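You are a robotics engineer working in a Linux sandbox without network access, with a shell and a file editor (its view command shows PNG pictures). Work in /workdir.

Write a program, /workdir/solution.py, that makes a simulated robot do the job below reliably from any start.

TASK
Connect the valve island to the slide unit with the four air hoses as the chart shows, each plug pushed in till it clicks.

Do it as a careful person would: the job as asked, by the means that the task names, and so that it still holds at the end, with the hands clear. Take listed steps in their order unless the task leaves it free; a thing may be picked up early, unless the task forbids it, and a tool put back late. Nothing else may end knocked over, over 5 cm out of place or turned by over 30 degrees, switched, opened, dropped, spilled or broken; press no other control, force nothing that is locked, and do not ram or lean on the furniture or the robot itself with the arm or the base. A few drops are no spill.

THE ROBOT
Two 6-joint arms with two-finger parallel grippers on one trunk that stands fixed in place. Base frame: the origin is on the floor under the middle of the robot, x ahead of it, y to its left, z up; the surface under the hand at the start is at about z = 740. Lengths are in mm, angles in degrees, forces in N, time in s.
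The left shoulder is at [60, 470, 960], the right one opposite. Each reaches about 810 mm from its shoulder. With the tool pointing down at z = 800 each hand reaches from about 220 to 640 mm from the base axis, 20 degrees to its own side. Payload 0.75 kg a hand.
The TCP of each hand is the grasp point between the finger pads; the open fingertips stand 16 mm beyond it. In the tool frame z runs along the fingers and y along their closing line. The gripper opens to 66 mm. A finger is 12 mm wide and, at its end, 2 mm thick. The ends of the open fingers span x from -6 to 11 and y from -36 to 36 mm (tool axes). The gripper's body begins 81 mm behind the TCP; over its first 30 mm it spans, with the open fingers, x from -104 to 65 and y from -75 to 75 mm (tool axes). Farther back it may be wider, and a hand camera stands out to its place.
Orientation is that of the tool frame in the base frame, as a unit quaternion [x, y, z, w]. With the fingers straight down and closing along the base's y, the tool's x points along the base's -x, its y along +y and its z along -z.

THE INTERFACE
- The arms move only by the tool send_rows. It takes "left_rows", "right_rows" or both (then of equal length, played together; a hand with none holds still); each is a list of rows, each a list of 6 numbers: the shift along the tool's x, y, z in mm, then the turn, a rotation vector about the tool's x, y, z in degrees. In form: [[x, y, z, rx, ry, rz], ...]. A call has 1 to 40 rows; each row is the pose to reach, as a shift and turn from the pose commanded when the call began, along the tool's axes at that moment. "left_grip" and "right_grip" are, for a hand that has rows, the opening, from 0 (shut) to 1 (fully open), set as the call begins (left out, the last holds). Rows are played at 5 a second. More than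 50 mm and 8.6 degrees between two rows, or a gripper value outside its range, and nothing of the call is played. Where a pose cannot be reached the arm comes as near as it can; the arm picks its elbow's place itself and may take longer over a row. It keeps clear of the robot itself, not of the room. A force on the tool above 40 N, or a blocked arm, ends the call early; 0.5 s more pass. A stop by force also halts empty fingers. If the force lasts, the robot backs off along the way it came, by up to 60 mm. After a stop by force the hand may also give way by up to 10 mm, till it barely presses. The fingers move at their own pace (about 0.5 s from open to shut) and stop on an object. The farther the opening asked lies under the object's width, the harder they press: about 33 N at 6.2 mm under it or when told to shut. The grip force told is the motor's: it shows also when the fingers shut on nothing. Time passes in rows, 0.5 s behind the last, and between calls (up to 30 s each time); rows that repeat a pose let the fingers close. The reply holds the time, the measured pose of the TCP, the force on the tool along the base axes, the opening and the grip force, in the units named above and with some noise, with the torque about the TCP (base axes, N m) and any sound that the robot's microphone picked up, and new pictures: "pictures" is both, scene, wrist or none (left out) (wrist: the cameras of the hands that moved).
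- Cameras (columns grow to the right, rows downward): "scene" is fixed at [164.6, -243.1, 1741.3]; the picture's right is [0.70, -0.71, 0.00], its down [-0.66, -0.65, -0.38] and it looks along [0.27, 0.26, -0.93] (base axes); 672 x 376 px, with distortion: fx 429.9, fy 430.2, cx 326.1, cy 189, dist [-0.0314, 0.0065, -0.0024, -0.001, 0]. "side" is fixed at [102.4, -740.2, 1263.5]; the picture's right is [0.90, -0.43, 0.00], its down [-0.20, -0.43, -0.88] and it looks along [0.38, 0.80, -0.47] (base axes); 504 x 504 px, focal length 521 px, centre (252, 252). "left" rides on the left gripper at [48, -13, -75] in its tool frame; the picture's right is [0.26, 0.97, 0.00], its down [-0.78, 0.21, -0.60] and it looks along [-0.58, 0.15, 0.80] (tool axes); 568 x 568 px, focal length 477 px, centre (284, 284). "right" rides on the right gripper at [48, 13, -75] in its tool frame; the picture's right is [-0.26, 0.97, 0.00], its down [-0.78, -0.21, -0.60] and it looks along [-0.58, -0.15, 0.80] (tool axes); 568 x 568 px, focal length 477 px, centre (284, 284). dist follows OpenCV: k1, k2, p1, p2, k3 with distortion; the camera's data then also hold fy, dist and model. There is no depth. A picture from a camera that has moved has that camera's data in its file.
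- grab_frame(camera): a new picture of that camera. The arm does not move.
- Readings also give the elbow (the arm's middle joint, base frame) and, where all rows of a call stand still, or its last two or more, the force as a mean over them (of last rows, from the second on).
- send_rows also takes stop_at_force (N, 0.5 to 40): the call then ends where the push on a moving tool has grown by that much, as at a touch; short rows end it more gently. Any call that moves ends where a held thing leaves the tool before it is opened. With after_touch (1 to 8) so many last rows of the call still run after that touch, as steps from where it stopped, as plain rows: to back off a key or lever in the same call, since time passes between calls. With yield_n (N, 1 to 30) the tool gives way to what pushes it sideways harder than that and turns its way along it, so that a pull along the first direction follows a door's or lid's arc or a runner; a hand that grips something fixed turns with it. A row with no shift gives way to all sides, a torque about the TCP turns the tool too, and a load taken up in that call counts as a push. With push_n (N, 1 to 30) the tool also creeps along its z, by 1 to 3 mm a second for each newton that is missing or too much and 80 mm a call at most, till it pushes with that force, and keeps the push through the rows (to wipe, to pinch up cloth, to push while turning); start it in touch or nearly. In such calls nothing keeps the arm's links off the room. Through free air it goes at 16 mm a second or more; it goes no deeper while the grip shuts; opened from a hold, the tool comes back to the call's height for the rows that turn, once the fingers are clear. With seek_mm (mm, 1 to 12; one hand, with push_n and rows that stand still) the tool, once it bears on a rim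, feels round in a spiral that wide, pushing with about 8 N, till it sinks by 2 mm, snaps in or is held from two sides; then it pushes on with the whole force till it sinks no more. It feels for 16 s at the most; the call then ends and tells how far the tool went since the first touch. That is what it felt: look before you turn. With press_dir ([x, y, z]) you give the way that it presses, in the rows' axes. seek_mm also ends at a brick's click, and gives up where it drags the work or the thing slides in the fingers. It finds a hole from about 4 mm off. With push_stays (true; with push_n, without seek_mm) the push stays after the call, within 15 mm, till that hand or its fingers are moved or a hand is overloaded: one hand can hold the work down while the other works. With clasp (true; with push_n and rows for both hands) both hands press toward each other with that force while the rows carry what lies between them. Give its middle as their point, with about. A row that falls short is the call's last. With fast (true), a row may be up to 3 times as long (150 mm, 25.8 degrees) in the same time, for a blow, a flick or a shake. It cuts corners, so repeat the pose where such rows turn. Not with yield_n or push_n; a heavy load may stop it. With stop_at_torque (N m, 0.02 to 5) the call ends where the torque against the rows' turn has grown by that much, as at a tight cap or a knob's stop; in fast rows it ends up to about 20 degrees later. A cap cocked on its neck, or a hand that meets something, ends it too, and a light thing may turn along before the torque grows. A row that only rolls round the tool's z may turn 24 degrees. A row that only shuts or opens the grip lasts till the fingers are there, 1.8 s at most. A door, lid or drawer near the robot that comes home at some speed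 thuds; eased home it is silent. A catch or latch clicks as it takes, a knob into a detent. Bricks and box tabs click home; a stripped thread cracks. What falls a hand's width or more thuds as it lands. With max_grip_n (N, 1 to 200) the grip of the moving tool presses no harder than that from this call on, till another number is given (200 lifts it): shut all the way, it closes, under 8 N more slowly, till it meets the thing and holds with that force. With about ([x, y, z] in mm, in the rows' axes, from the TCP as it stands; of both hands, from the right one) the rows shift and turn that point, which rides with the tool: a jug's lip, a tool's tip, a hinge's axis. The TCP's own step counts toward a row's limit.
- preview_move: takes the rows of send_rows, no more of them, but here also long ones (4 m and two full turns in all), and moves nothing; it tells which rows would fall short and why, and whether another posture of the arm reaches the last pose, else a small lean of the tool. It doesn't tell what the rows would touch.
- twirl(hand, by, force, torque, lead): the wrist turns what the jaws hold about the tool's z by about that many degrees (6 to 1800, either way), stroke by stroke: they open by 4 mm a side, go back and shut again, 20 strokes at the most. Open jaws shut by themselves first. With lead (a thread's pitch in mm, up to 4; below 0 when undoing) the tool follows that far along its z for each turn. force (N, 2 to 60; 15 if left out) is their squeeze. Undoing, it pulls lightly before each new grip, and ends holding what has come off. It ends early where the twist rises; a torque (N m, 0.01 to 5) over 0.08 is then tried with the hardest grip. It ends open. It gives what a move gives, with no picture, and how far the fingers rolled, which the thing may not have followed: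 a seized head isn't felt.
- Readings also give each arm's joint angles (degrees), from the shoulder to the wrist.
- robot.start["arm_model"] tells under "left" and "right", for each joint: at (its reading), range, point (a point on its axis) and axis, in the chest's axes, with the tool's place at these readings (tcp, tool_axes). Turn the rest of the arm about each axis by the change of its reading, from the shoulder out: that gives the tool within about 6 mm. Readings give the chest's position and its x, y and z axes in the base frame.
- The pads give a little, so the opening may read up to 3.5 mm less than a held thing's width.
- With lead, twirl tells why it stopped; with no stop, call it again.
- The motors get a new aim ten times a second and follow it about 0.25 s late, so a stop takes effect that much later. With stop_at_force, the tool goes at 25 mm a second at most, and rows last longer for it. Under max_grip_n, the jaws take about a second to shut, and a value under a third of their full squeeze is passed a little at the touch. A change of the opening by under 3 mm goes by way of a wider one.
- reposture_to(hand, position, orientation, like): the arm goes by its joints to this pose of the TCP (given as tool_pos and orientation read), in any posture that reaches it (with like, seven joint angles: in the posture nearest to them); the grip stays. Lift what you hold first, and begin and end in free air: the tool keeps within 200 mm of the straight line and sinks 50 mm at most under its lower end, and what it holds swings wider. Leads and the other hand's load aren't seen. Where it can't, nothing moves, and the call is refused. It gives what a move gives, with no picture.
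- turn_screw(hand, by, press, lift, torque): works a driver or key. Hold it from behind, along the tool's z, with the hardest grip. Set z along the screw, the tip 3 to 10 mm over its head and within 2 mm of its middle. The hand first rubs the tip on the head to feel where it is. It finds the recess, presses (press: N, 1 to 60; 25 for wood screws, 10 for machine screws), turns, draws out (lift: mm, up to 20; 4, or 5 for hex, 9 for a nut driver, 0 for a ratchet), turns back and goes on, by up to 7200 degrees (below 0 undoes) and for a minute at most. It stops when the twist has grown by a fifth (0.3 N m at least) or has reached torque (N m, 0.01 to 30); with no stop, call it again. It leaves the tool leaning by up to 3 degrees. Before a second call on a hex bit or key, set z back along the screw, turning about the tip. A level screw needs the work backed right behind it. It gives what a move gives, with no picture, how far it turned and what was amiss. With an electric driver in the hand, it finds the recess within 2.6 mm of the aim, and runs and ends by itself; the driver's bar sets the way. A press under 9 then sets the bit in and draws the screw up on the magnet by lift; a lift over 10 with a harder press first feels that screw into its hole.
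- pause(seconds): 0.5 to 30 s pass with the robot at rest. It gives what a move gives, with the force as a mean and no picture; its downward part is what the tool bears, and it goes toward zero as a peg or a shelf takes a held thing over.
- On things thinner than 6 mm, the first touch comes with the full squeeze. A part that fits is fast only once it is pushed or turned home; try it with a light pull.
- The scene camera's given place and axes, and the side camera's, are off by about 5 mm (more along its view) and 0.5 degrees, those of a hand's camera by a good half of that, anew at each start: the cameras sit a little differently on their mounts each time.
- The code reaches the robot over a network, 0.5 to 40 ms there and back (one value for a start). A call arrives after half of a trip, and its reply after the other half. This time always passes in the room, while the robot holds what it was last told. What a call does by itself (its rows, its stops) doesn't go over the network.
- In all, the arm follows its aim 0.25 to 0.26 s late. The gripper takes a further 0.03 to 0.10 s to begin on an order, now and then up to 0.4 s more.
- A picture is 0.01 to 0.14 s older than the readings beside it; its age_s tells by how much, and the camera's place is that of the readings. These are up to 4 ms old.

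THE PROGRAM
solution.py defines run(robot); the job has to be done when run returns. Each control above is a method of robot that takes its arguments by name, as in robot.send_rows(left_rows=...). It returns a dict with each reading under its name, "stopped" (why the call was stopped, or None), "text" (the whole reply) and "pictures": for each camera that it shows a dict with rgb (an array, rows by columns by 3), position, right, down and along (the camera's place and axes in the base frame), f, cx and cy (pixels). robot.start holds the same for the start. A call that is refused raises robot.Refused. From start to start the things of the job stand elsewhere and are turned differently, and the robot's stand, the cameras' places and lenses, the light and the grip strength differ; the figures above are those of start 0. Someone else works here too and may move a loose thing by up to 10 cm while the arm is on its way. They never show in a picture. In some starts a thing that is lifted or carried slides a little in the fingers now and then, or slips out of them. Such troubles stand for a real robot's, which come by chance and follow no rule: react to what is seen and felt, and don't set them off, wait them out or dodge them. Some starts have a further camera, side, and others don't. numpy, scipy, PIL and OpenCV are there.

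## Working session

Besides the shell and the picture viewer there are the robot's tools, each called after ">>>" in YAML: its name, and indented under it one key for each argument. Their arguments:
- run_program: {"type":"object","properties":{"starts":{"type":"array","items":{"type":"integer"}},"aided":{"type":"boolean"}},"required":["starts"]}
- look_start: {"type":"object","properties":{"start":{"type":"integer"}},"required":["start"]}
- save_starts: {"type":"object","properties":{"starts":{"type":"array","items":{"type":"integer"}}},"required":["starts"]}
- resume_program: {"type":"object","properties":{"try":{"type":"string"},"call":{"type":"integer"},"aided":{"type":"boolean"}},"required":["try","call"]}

Start 0 reads:
t: 0.0
left_tool_pos: [329.0, 128.6, 1056.6]
left_orientation: [0.002, 1.0, 0.006, -0.004]
left_contact_force: [-0.2, -0.1, 0.5]
left_wrist_torque: [-0.01, 0.0, 0.01]
left_width: 66.0
left_grip_force: 0.1
left_joint angles: [51.8, 15.7, 0.0, 69.8, 0.0, 95.3, 51.6]
left_elbow: [145.4, 358.6, 1234.2]
right_tool_pos: [322.1, -142.8, 1002.4]
right_orientation: [-0.002, 1.0, -0.005, -0.004]
right_contact_force: [1.0, -0.3, 0.4]
right_wrist_torque: [-0.01, 0.0, -0.01]
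right_width: 66.0
right_grip_force: 0.1
right_joint angles: [51.3, 12.8, 0.0, 84.3, 0.1, 83.7, 51.0]
right_elbow: [137.6, -375.3, 1241.1]
chest position: [0.1, 0.2, 959.9]
chest axes: [[1.0, 0.0, 0.0], [0.0, 1.0, 0.0], [0.0, 0.0, 1.0]]
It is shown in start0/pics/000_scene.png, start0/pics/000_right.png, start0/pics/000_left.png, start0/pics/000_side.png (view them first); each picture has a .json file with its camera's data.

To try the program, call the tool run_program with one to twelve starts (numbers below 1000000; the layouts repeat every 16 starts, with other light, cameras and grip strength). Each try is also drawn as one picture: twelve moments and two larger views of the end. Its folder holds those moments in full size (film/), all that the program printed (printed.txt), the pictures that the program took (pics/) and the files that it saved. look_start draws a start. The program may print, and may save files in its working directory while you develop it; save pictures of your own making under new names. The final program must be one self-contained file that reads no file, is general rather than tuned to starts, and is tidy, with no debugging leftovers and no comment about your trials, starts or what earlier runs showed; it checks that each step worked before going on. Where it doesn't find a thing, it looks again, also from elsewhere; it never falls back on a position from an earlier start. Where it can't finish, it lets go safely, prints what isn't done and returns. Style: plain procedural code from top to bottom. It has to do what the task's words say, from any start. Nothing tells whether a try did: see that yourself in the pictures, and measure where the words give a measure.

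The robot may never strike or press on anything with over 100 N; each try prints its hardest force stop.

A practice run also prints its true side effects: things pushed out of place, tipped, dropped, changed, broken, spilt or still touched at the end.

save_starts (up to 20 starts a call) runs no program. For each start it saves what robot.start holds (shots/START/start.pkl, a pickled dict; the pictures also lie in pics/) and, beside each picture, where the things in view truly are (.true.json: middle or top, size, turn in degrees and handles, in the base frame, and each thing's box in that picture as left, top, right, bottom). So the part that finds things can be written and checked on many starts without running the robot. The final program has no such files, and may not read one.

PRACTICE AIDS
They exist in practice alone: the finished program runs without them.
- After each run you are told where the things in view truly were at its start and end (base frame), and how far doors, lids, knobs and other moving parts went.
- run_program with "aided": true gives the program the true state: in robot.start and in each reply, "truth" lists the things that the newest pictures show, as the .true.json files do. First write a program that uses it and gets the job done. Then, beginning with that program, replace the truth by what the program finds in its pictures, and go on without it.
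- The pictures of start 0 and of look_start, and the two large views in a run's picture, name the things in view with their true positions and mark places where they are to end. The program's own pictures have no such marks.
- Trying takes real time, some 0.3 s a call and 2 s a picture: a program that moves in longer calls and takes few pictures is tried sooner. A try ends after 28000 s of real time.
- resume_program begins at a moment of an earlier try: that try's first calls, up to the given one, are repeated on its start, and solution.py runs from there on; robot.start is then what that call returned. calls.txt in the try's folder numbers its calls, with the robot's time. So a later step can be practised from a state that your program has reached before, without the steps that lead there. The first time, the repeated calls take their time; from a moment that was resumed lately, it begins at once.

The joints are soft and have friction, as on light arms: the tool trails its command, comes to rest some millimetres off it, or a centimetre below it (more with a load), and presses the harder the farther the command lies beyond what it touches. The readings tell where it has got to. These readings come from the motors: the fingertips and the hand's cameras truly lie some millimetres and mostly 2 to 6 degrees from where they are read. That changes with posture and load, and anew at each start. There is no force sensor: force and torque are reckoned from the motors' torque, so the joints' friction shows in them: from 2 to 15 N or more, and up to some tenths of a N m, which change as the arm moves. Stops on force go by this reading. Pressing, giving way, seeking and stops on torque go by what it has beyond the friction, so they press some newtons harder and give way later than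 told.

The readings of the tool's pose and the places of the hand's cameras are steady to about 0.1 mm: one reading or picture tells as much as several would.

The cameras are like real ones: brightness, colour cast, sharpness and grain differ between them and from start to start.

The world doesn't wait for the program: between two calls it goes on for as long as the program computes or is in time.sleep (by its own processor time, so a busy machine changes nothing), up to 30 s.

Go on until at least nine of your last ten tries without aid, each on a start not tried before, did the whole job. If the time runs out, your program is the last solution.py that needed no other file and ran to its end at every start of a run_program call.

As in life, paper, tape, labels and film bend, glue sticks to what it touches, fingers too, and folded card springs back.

```bash
cd /workdir; ls -laR . | head -50; nproc; free -g; python3 -c "import cv2, numpy, scipy, sys; print(cv2.__version__, numpy.__version__, scipy.__version__, sys.version)"
```

```text
.:
total 16
drwxr-xr-x  4 agent agent 4096 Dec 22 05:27 .
drwxr-xr-x 22 root  root  4096 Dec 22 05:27 ..
drwxr-xr-x  2 agent agent 4096 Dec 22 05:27 pics
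drwxr-xr-x  3 agent agent 4096 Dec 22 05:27 start0

./pics:
total 8
drwxr-xr-x 2 agent agent 4096 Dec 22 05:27 .
drwxr-xr-x 4 agent agent 4096 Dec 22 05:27 ..

./start0:
total 12
drwxr-xr-x 3 agent agent 4096 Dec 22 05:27 .
drwxr-xr-x 4 agent agent 4096 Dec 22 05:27 ..
drwxr-xr-x 2 agent agent 4096 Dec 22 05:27 pics

./start0/pics:
total 1444
drwxr-xr-x 2 agent agent   4096 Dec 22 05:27 .
drwxr-xr-x 3 agent agent   4096 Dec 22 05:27 ..
-rw-r--r-- 1 agent agent    195 Jan  1  1970 000_left.json
-rw-r--r-- 1 agent agent 381541 Jan  1  1970 000_left.png
-rw-r--r-- 1 agent agent    197 Jan  1  1970 000_right.json
-rw-r--r-- 1 agent agent 371442 Jan  1  1970 000_right.png
-rw-r--r-- 1 agent agent    275 Jan  1  1970 000_scene.json
-rw-r--r-- 1 agent agent 338737 Jan  1  1970 000_scene.png
-rw-r--r-- 1 agent agent    197 Jan  1  1970 000_side.json
-rw-r--r-- 1 agent agent 353313 Jan  1  1970 000_side.png
2
               total        used        free      shared  buff/cache   available
Mem:               3           0           3           0           0           3
Swap:              0           0           0
4.12.0 2.3.5 1.16.1 3.13.15 (main, Aug  5 2026, 12:25:43) [GCC 15.3.0]
```

View /workdir/start0/pics/000_scene.png

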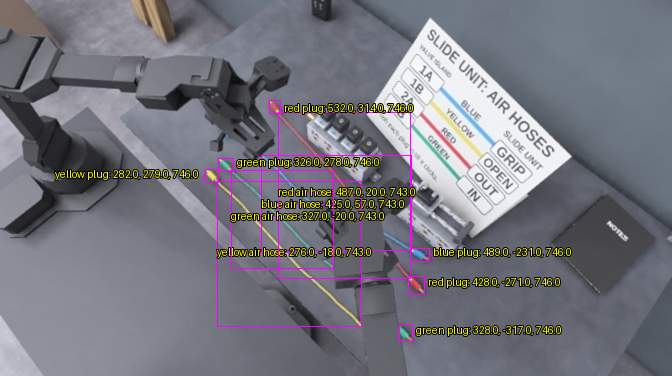

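View /workdir/start0/pics/000_right.png

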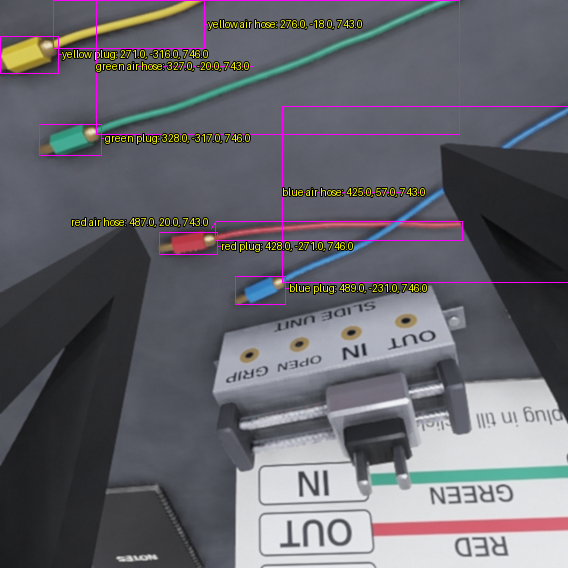

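View /workdir/start0/pics/000_left.png

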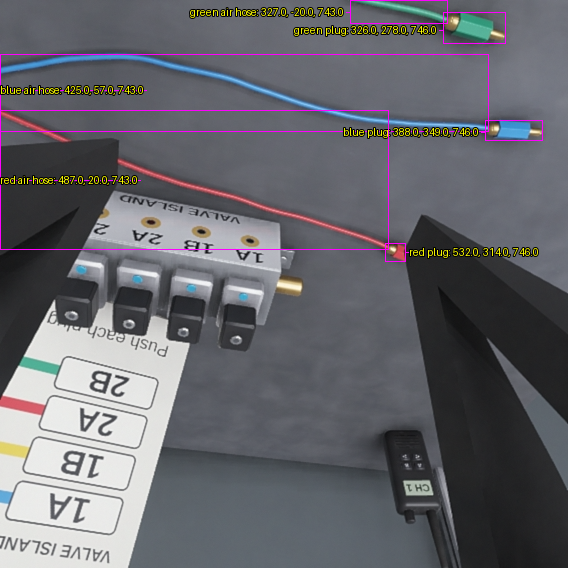

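View /workdir/start0/pics/000_side.png

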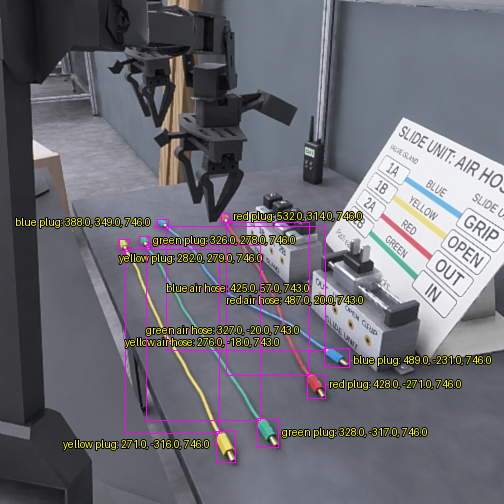

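>>> save_starts:
  starts: [0,1,2,3,4,5,6,7,8,9,10,11,12,13,14,15]

```text
shots/0: start.pkl, pics/000_scene.true.json, pics/000_right.true.json, pics/000_left.true.json, pics/000_side.true.json
shots/1: start.pkl, pics/000_scene.true.json, pics/000_right.true.json, pics/000_left.true.json, pics/000_side.true.json
shots/2: start.pkl, pics/000_scene.true.json, pics/000_right.true.json, pics/000_left.true.json, pics/000_side.true.json
shots/3: start.pkl, pics/000_scene.true.json, pics/000_right.true.json, pics/000_left.true.json, pics/000_side.true.json
shots/4: start.pkl, pics/000_scene.true.json, pics/000_right.true.json, pics/000_left.true.json, pics/000_side.true.json
shots/5: start.pkl, pics/000_scene.true.json, pics/000_right.true.json, pics/000_left.true.json, pics/000_side.true.json
shots/6: start.pkl, pics/000_scene.true.json, pics/000_right.true.json, pics/000_left.true.json, pics/000_side.true.json
shots/7: start.pkl, pics/000_scene.true.json, pics/000_right.true.json, pics/000_left.true.json, pics/000_side.true.json
shots/8: start.pkl, pics/000_scene.true.json, pics/000_right.true.json, pics/000_left.true.json, pics/000_side.true.json
shots/9: start.pkl, pics/000_scene.true.json, pics/000_right.true.json, pics/000_left.true.json, pics/000_side.true.json
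shots/10: start.pkl, pics/000_scene.true.json, pics/000_right.true.json, pics/000_left.true.json, pics/000_side.true.json
shots/11: start.pkl, pics/000_scene.true.json, pics/000_right.true.json, pics/000_left.true.json, pics/000_side.true.json
shots/12: start.pkl, pics/000_scene.true.json, pics/000_right.true.json, pics/000_left.true.json, pics/000_side.true.json
shots/13: start.pkl, pics/000_scene.true.json, pics/000_right.true.json, pics/000_left.true.json, pics/000_side.true.json
shots/14: start.pkl, pics/000_scene.true.json, pics/000_right.true.json, pics/000_left.true.json, pics/000_side.true.json
shots/15: start.pkl, pics/000_scene.true.json, pics/000_right.true.json, pics/000_left.true.json, pics/000_side.true.json
```

```bash
cd /workdir; cat start0/pics/*.json; ls -R shots | head -40; which gcc g++ tesseract; pip list 2>/dev/null; fc-list | head -30
```

```text
{"position": [281.9, 114.9, 1131.6], "right": [-0.254, 0.9671, 0.0139], "down": [0.7811, 0.1967, 0.5926], "along": [0.5704, 0.1614, -0.8053], "f": 476.6, "cx": 284.0, "cy": 284.0, "age_s": 0.119}{"position": [273.9, -130.1, 1076.9], "right": [0.2518, 0.9676, -0.0125], "down": [0.7825, -0.196, 0.591], "along": [0.5694, -0.1586, -0.8066], "f": 476.6, "cx": 284.0, "cy": 284.0, "age_s": 0.108}{"position": [164.6, -243.1, 1741.3], "right": [0.7015, -0.7127, 0.0], "down": [-0.6605, -0.6502, -0.3754], "along": [0.2676, 0.2634, -0.9268], "f": 429.9, "cx": 326.1, "cy": 189.0, "fy": 430.2, "dist": [-0.0314, 0.0065, -0.0024, -0.001, 0], "model": "radial", "age_s": 0.12}{"position": [102.4, -740.2, 1263.5], "right": [0.9046, -0.4262, 0.0], "down": [-0.2011, -0.4269, -0.8817], "along": [0.3758, 0.7976, -0.4719], "f": 521.1, "cx": 252.0, "cy": 252.0, "age_s": 0.105}shots:
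0
1
10
11
12
13
14
15
2
3
4
5
6
7
8
9

shots/0:
pics
start.pkl

shots/0/pics:
000_left.json
000_left.png
000_left.true.json
000_right.json
000_right.png
000_right.true.json
000_scene.json
000_scene.png
000_scene.true.json
000_side.json
000_side.png
000_side.true.json

shots/1:
pics
start.pkl
which: no gcc in (/usr/local/sbin:/usr/local/bin:/usr/sbin:/usr/bin:/sbin:/bin)
which: no g++ in (/usr/local/sbin:/usr/local/bin:/usr/sbin:/usr/bin:/sbin:/bin)
which: no tesseract in (/usr/local/sbin:/usr/local/bin:/usr/sbin:/usr/bin:/sbin:/bin)
bash: fc-list: command not found
```

```bash
cd /workdir; mkdir -p v; cat > mont.py <<'E'
import cv2, numpy as np, sys
def mont(ims, cols, out, scale=1):
    h=max(i.shape[0] for i in ims); w=max(i.shape[1] for i in ims)
    rows=(len(ims)+cols-1)//cols
    M=np.zeros((rows*h,cols*w,3),np.uint8)
    for k,i in enumerate(ims):
        M[(k//cols)*h:(k//cols)*h+i.shape[0],(k%cols)*w:(k%cols)*w+i.shape[1]]=i
    if scale!=1: M=cv2.resize(M,None,fx=scale,fy=scale,interpolation=cv2.INTER_AREA if scale<1 else cv2.INTER_CUBIC)
    cv2.imwrite(out,M)
if __name__=='__main__':
    out=sys.argv[1]; cols=int(sys.argv[2]); scale=float(sys.argv[3])
    ims=[]
    for f in sys.argv[4:]:
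        i=cv2.imread(f); cv2.putText(i,f[-28:],(3,14),cv2.FONT_HERSHEY_SIMPLEX,0.45,(0,255,255),1); ims.append(i)
    mont(ims,cols,out,scale)
E
python3 mont.py v/a.png 3 1 shots/{0,1,2,3,4,5,6,7,8}/pics/000_scene.png; python3 mont.py v/b.png 3 1 shots/{9,10,11,12,13,14,15}/pics/000_scene.png; ls shots/*/pics/000_side.png
```

```text
shots/0/pics/000_side.png
shots/1/pics/000_side.png
shots/10/pics/000_side.png
shots/11/pics/000_side.png
shots/12/pics/000_side.png
shots/13/pics/000_side.png
shots/14/pics/000_side.png
shots/15/pics/000_side.png
shots/2/pics/000_side.png
shots/3/pics/000_side.png
shots/4/pics/000_side.png
shots/5/pics/000_side.png
shots/6/pics/000_side.png
shots/7/pics/000_side.png
shots/8/pics/000_side.png
shots/9/pics/000_side.png
```

View /workdir/v/a.png

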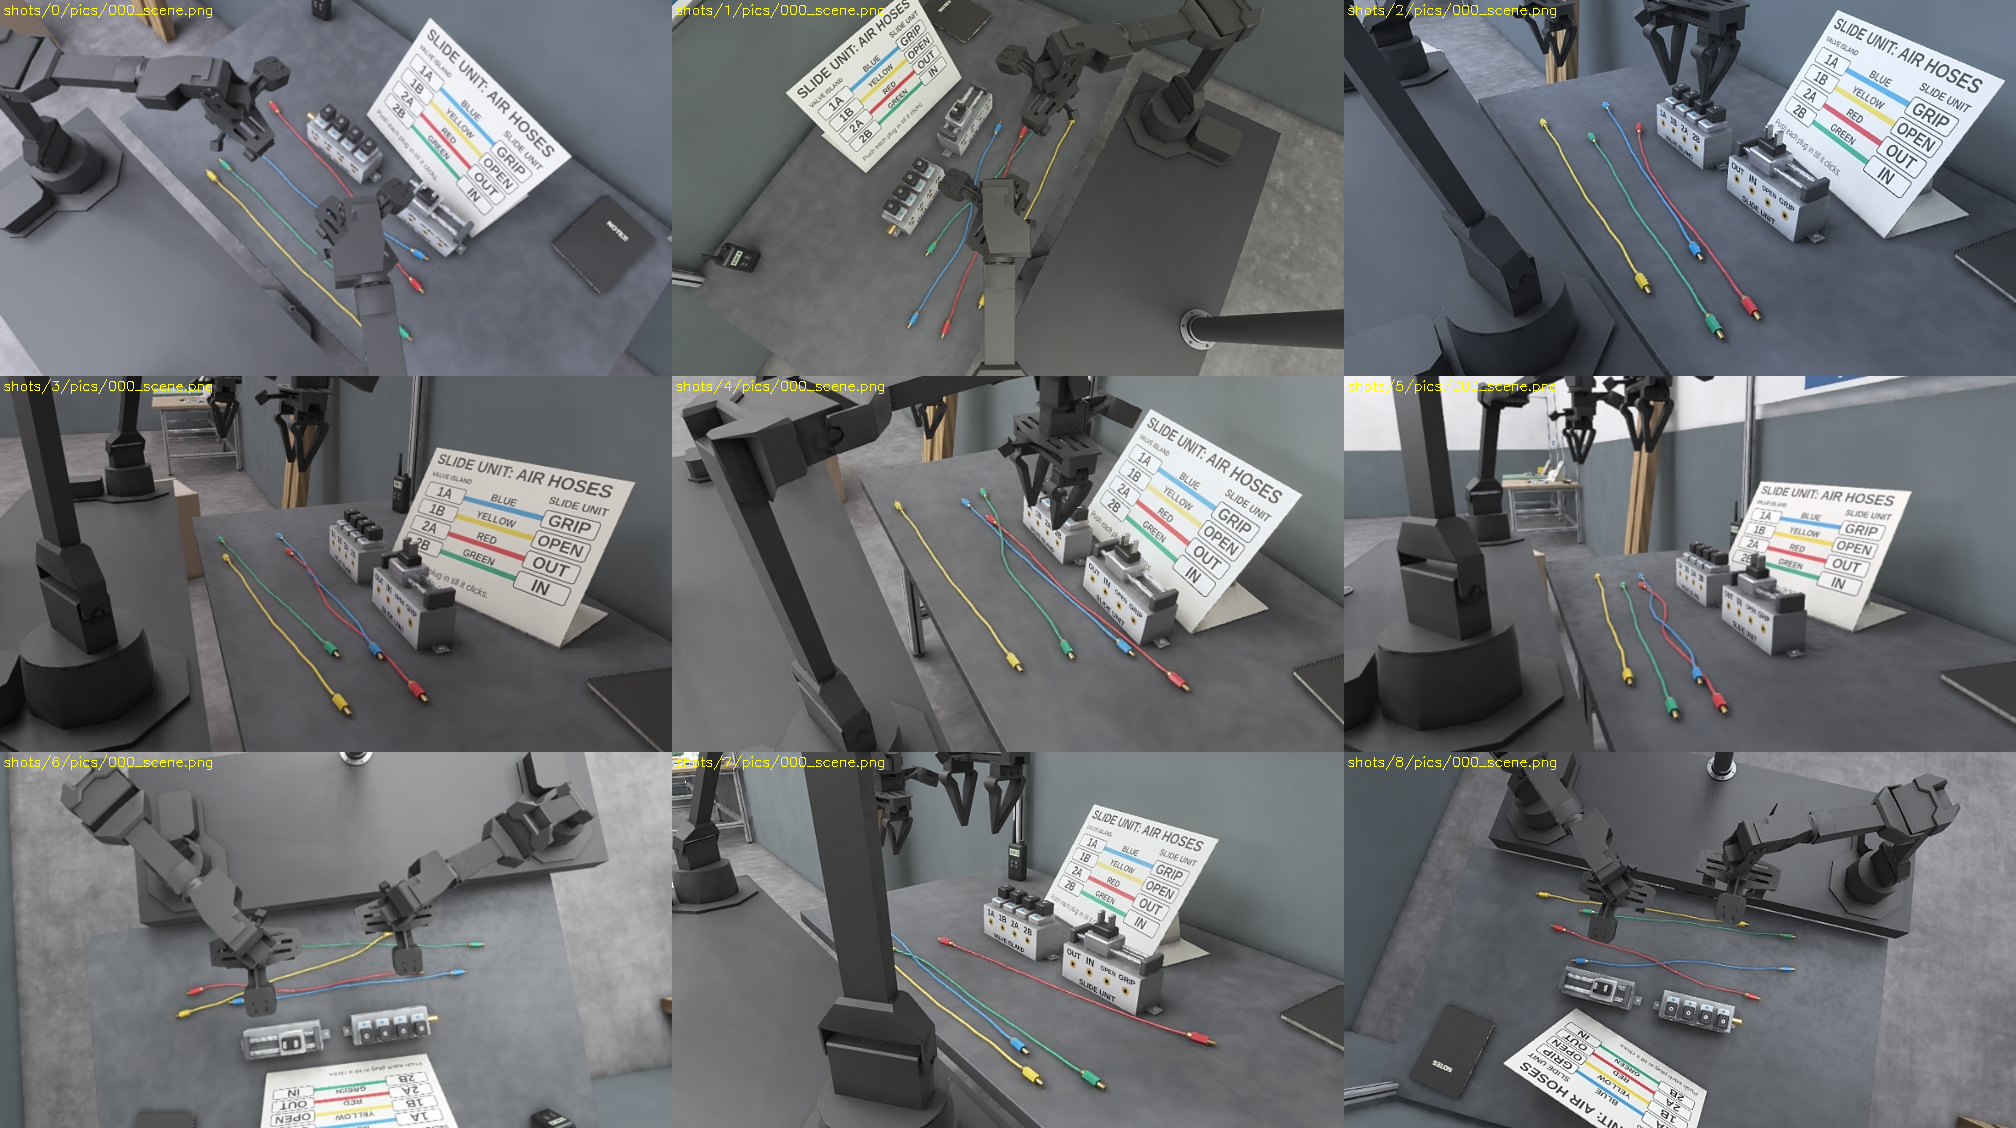

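View /workdir/v/b.png

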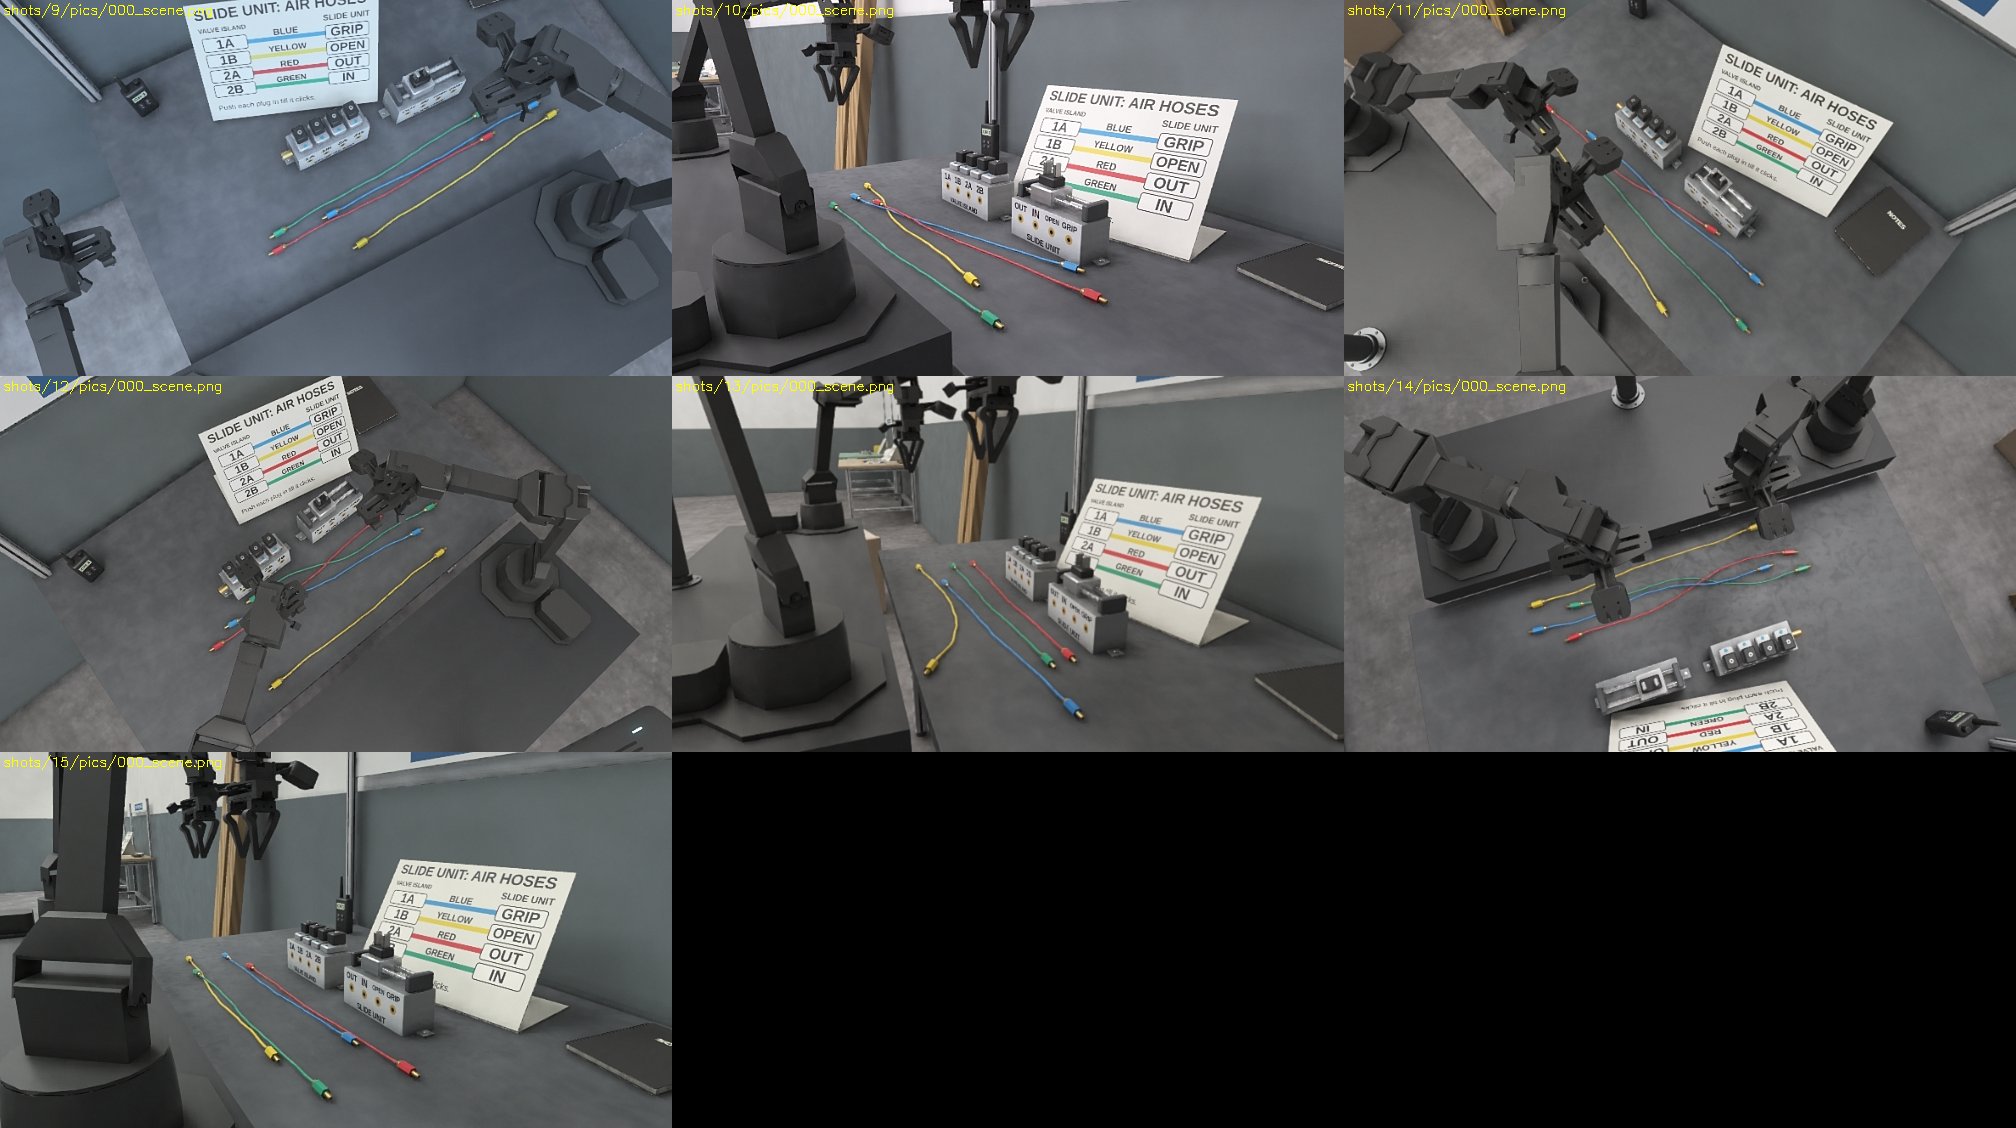

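```bash
cd /workdir; python3 mont.py v/a.png 4 0.85 shots/{1,2,3,4,5,6}/pics/000_{left,right}.png; python3 mont.py v/b.png 4 0.9 shots/{1,2,3,4,5,6,7,8,9,10,11,12}/pics/000_side.png; python3 - <<'E'
import pickle, json, numpy as np
for s in range(16):
    d=pickle.load(open(f'shots/{s}/start.pkl','rb'))
    print(s,d['left_tool_pos'],d['left_orientation'],d['right_tool_pos'],d['right_orientation'],d['chest position'],d['arm_model']['left']['point'][1], [ (c,p['rgb'].shape[:2],p['f'],p.get('model')) for c,p in d['pictures'].items()])
for s in range(16):
    t=json.load(open(f'shots/{s}/pics/000_scene.true.json'))
    print(s,' | '.join(f"{x['name'][0]} {x['centre'][0]:.0f},{x['centre'][1]:.0f},{x['centre'][2]:.0f} y{x['yaw']:.0f} t{x['tilt']}" for x in t['things'] if 'plug' in x['name']), set(x['name'] for x in t['things'] if 'plug' not in x['name'] and 'hose' not in x['name']))
E
```

```text
0 [329.0, 128.6, 1056.6] [0.002, 1.0, 0.006, -0.004] [322.1, -142.8, 1002.4] [-0.002, 1.0, -0.005, -0.004] [0.1, 0.2, 959.9] [60.0, 470.0, 0.0] [('scene', (376, 672), 429.9, 'radial'), ('right', (568, 568), 476.6, None), ('left', (568, 568), 476.6, None), ('side', (504, 504), 521.1, None)]
1 [283.3, 53.0, 1041.7] [0.003, 1.0, 0.007, -0.004] [309.1, -171.5, 1097.4] [-0.001, 1.0, -0.006, -0.005] [-0.1, -0.1, 960.1] [60.0, 470.0, 0.0] [('scene', (376, 672), 384.9, 'radial'), ('right', (568, 568), 476.6, None), ('left', (568, 568), 476.6, None), ('side', (504, 504), 457.8, None)]
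2 [285.9, -32.9, 1000.2] [0.003, 1.0, 0.009, -0.003] [331.6, -399.6, 1060.1] [-0.001, 1.0, -0.001, -0.006] [-0.1, 0.2, 960.1] [60.0, 470.0, 0.0] [('scene', (376, 672), 506.0, 'radial'), ('right', (568, 568), 476.6, None), ('left', (568, 568), 476.6, None), ('side', (504, 504), 543.7, None)]
3 [285.8, 39.7, 1058.4] [0.002, 1.0, 0.007, -0.004] [360.8, -272.5, 1053.2] [-0.001, 1.0, -0.005, -0.006] [0.2, -0.0, 959.8] [60.0, 470.0, 0.0] [('scene', (376, 672), 477.3, 'radial'), ('right', (568, 568), 476.6, None), ('left', (568, 568), 476.6, None), ('side', (504, 504), 571.6, None)]
4 [347.0, 61.3, 1032.2] [0.002, 1.0, 0.007, -0.005] [369.5, -358.7, 1070.0] [-0.001, 1.0, -0.001, -0.006] [0.0, -0.1, 959.9] [60.0, 470.0, 0.0] [('scene', (376, 672), 506.0, 'radial'), ('right', (568, 568), 476.6, None), ('left', (568, 568), 476.6, None), ('side', (504, 504), 692.4, None)]
5 [278.8, 75.7, 1077.5] [0.002, 1.0, 0.007, -0.004] [337.6, -246.6, 1097.5] [-0.001, 1.0, -0.005, -0.005] [-0.0, -0.0, 959.9] [60.0, 470.0, 0.0] [('scene', (376, 672), 442.9, 'radial'), ('right', (568, 568), 476.6, None), ('left', (568, 568), 476.6, None), ('side', (504, 504), 530.7, None)]
6 [287.7, -12.8, 1038.2] [0.003, 1.0, 0.008, -0.004] [320.8, -268.2, 1090.6] [-0.001, 1.0, -0.003, -0.004] [-0.1, 0.0, 960.1] [60.0, 470.0, 0.0] [('scene', (376, 672), 422.8, 'radial'), ('right', (568, 568), 476.6, None), ('left', (568, 568), 476.6, None), ('side', (504, 504), 555.0, None)]
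7 [344.6, 74.5, 1000.8] [0.003, 1.0, 0.006, -0.005] [326.3, -260.8, 1106.0] [-0.001, 1.0, -0.004, -0.004] [-0.1, 0.0, 960.2] [60.0, 470.0, 0.0] [('scene', (376, 672), 506.0, 'radial'), ('right', (568, 568), 476.6, None), ('left', (568, 568), 476.6, None), ('side', (504, 504), 456.9, None)]
8 [275.5, 87.3, 1076.0] [0.003, 1.0, 0.007, -0.004] [327.9, -130.7, 1002.6] [-0.002, 1.0, -0.005, -0.003] [-0.2, -0.0, 960.0] [60.0, 470.0, 0.0] [('scene', (376, 672), 370.8, 'radial'), ('right', (568, 568), 476.6, None), ('left', (568, 568), 476.6, None), ('side', (504, 504), 524.1, None)]
9 [395.4, 468.9, 1035.2] [0.0, 1.0, 0.0, -0.007] [300.4, -291.4, 1129.4] [0.0, 1.0, -0.003, -0.004] [0.2, -0.2, 960.0] [60.0, 470.0, 0.0] [('scene', (376, 672), 506.0, 'radial'), ('right', (568, 568), 476.6, None), ('left', (568, 568), 476.6, None), ('side', (504, 504), 540.3, None)]
10 [287.7, -0.7, 1001.0] [0.004, 1.0, 0.007, -0.004] [363.1, -402.9, 1082.5] [-0.001, 1.0, -0.002, -0.007] [-0.2, 0.2, 960.0] [60.0, 470.0, 0.0] [('scene', (376, 672), 506.0, 'radial'), ('right', (568, 568), 476.6, None), ('left', (568, 568), 476.6, None), ('side', (504, 504), 517.2, None)]
11 [351.4, 19.9, 1024.4] [0.004, 1.0, 0.007, -0.005] [286.8, -206.7, 1127.9] [-0.001, 1.0, -0.004, -0.004] [-0.0, 0.1, 960.0] [60.0, 470.0, 0.0] [('scene', (376, 672), 424.4, 'radial'), ('right', (568, 568), 476.6, None), ('left', (568, 568), 476.6, None), ('side', (504, 504), 647.1, None)]
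12 [337.3, 103.0, 1001.8] [0.002, 1.0, 0.006, -0.005] [353.9, -222.1, 1076.0] [-0.001, 1.0, -0.005, -0.005] [-0.2, 0.1, 960.1] [60.0, 470.0, 0.0] [('scene', (376, 672), 506.0, 'radial'), ('right', (568, 568), 476.6, None), ('left', (568, 568), 476.6, None), ('side', (504, 504), 546.6, None)]
13 [283.4, 54.1, 1053.2] [0.002, 1.0, 0.008, -0.003] [344.0, -355.8, 1097.2] [-0.001, 1.0, -0.002, -0.005] [-0.0, -0.1, 960.1] [60.0, 470.0, 0.0] [('scene', (376, 672), 437.6, 'radial'), ('right', (568, 568), 476.6, None), ('left', (568, 568), 476.6, None), ('side', (504, 504), 692.4, None)]
14 [270.3, 103.2, 1080.5] [0.002, 1.0, 0.007, -0.003] [315.7, -159.0, 1096.2] [-0.002, 1.0, -0.004, -0.004] [-0.1, 0.1, 960.1] [60.0, 470.0, 0.0] [('scene', (376, 672), 416.4, 'radial'), ('right', (568, 568), 476.6, None), ('left', (568, 568), 476.6, None), ('side', (504, 504), 505.4, None)]
15 [323.6, 143.0, 1035.9] [0.002, 1.0, 0.005, -0.004] [329.3, -126.6, 1049.5] [-0.002, 1.0, -0.007, -0.005] [0.0, -0.1, 959.9] [60.0, 470.0, 0.0] [('scene', (376, 672), 474.9, 'radial'), ('right', (568, 568), 476.6, None), ('left', (568, 568), 476.6, None), ('side', (504, 504), 578.1, None)]
0 b 388,349,746 y-172 t90 | b 489,-231,746 y-153 t90 | y 282,279,746 y175 t90 | y 271,-316,746 y175 t90 | r 532,314,746 y166 t90 | r 428,-271,746 y171 t90 | g 326,278,746 y176 t90 | g 328,-317,746 y177 t90 set()
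1 b 399,308,746 y180 t90 | b 478,-275,746 y-172 t90 | y 269,181,746 y178 t90 | y 294,-413,746 y179 t90 | r 316,287,746 y-172 t90 | r 407,-301,746 y-149 t90 | g 457,132,746 y174 t90 | g 358,-454,746 y170 t90 set()
2 b 486,217,746 y159 t90 | b 373,-367,746 y160 t90 | y 317,206,746 y171 t90 | y 264,-387,746 y171 t90 | r 501,66,746 y149 t90 | r 372,-511,746 y168 t90 | g 387,79,746 y168 t90 | g 308,-511,746 y169 t90 set()
3 b 434,225,746 y-176 t90 | b 460,-367,747 y-91 t89 | y 277,115,746 y-176 t90 | y 361,-474,746 y-176 t90 | r 432,107,746 y-130 t90 | r 476,-483,746 y-179 t90 | g 279,244,746 y-173 t90 | g 392,-340,746 y-173 t90 set()
4 b 483,215,746 y-171 t90 | b 549,-376,746 y-176 t90 | y 320,270,746 y179 t90 | y 354,-324,746 y180 t90 | r 509,113,747 y-82 t88 | r 582,-476,746 y-178 t90 | g 546,245,746 y170 t90 | g 452,-336,746 y172 t90 set()
5 b 459,223,746 y175 t90 | b 378,-361,747 y-105 t89 | y 344,266,746 y169 t90 | y 276,-325,746 y170 t90 | r 438,139,747 y-86 t89 | r 375,-444,746 y169 t90 | g 390,159,746 y168 t90 | g 310,-431,746 y169 t90 set()
6 b 405,194,746 y174 t90 | b 402,-400,746 y173 t90 | y 273,30,747 y-66 t89 | y 415,-545,746 y177 t90 | r 389,79,746 y171 t90 | r 360,-510,746 y-168 t90 | g 338,255,746 y173 t90 | g 261,-334,746 y169 t90 set()
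7 b 393,268,746 y177 t90 | b 352,-325,746 y173 t90 | y 325,202,746 y175 t90 | y 321,-393,746 y176 t90 | r 471,85,746 y-178 t90 | r 602,-496,746 y-174 t90 | g 351,137,747 y-73 t89 | g 386,-453,746 y165 t90 set()
8 b 332,314,746 y-163 t90 | b 447,-267,746 y-167 t90 | y 229,160,746 y-179 t90 | y 280,-432,746 y-179 t90 | r 432,233,746 y-179 t90 | r 369,-357,746 y180 t90 | g 234,301,746 y-178 t90 | g 301,-290,746 y-177 t90 set()
9 b 346,14,746 y178 t90 | b 361,-581,746 y178 t90 | y 250,-17,746 y-177 t90 | y 318,-608,746 y-177 t90 | r 326,165,746 y178 t90 | r 343,-429,746 y178 t90 | g 362,145,746 y-180 t90 | g 406,-448,746 y-179 t90 set()
10 b 358,142,746 y-139 t90 | b 508,-434,746 y-175 t90 | y 418,213,746 y179 t90 | y 348,-375,746 y174 t90 | r 383,67,747 y-85 t87 | r 465,-522,746 y180 t90 | g 294,105,746 y177 t90 | g 306,-490,746 y177 t90 set()
11 b 506,108,746 y-177 t90 | b 536,-485,746 y-174 t90 | y 419,213,746 y167 t90 | y 321,-373,746 y167 t90 | r 475,265,746 y-178 t90 | r 550,-322,746 y-176 t90 | g 452,57,746 y174 t90 | g 430,-537,746 y174 t90 set()
12 b 483,182,746 y176 t90 | b 361,-398,746 y171 t90 | y 277,190,746 y175 t90 | y 268,-405,746 y176 t90 | r 459,250,746 y175 t90 | r 469,-344,746 y-178 t90 | g 504,93,746 y180 t90 | g 393,-486,746 y173 t90 set()
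13 b 359,74,746 y-177 t90 | b 415,-518,746 y-176 t90 | y 316,234,746 y-180 t90 | y 243,-336,746 y140 t90 | r 476,218,746 y177 t90 | r 482,-377,746 y177 t90 | g 414,212,746 y178 t90 | g 439,-382,746 y179 t90 set()
14 b 331,199,746 y-177 t90 | b 308,-392,746 y175 t90 | y 219,214,746 y178 t90 | y 244,-380,746 y179 t90 | r 313,275,746 y162 t90 | r 352,-312,746 y-175 t90 | g 364,290,746 y-178 t90 | g 276,-290,746 y171 t90 set()
15 b 421,340,746 y178 t90 | b 441,-255,746 y178 t90 | y 327,353,746 y174 t90 | y 309,-241,746 y172 t90 | r 444,215,746 y178 t90 | r 461,-379,746 y178 t90 | g 315,229,747 y-87 t89 | g 327,-366,746 y-179 t90 set()
```

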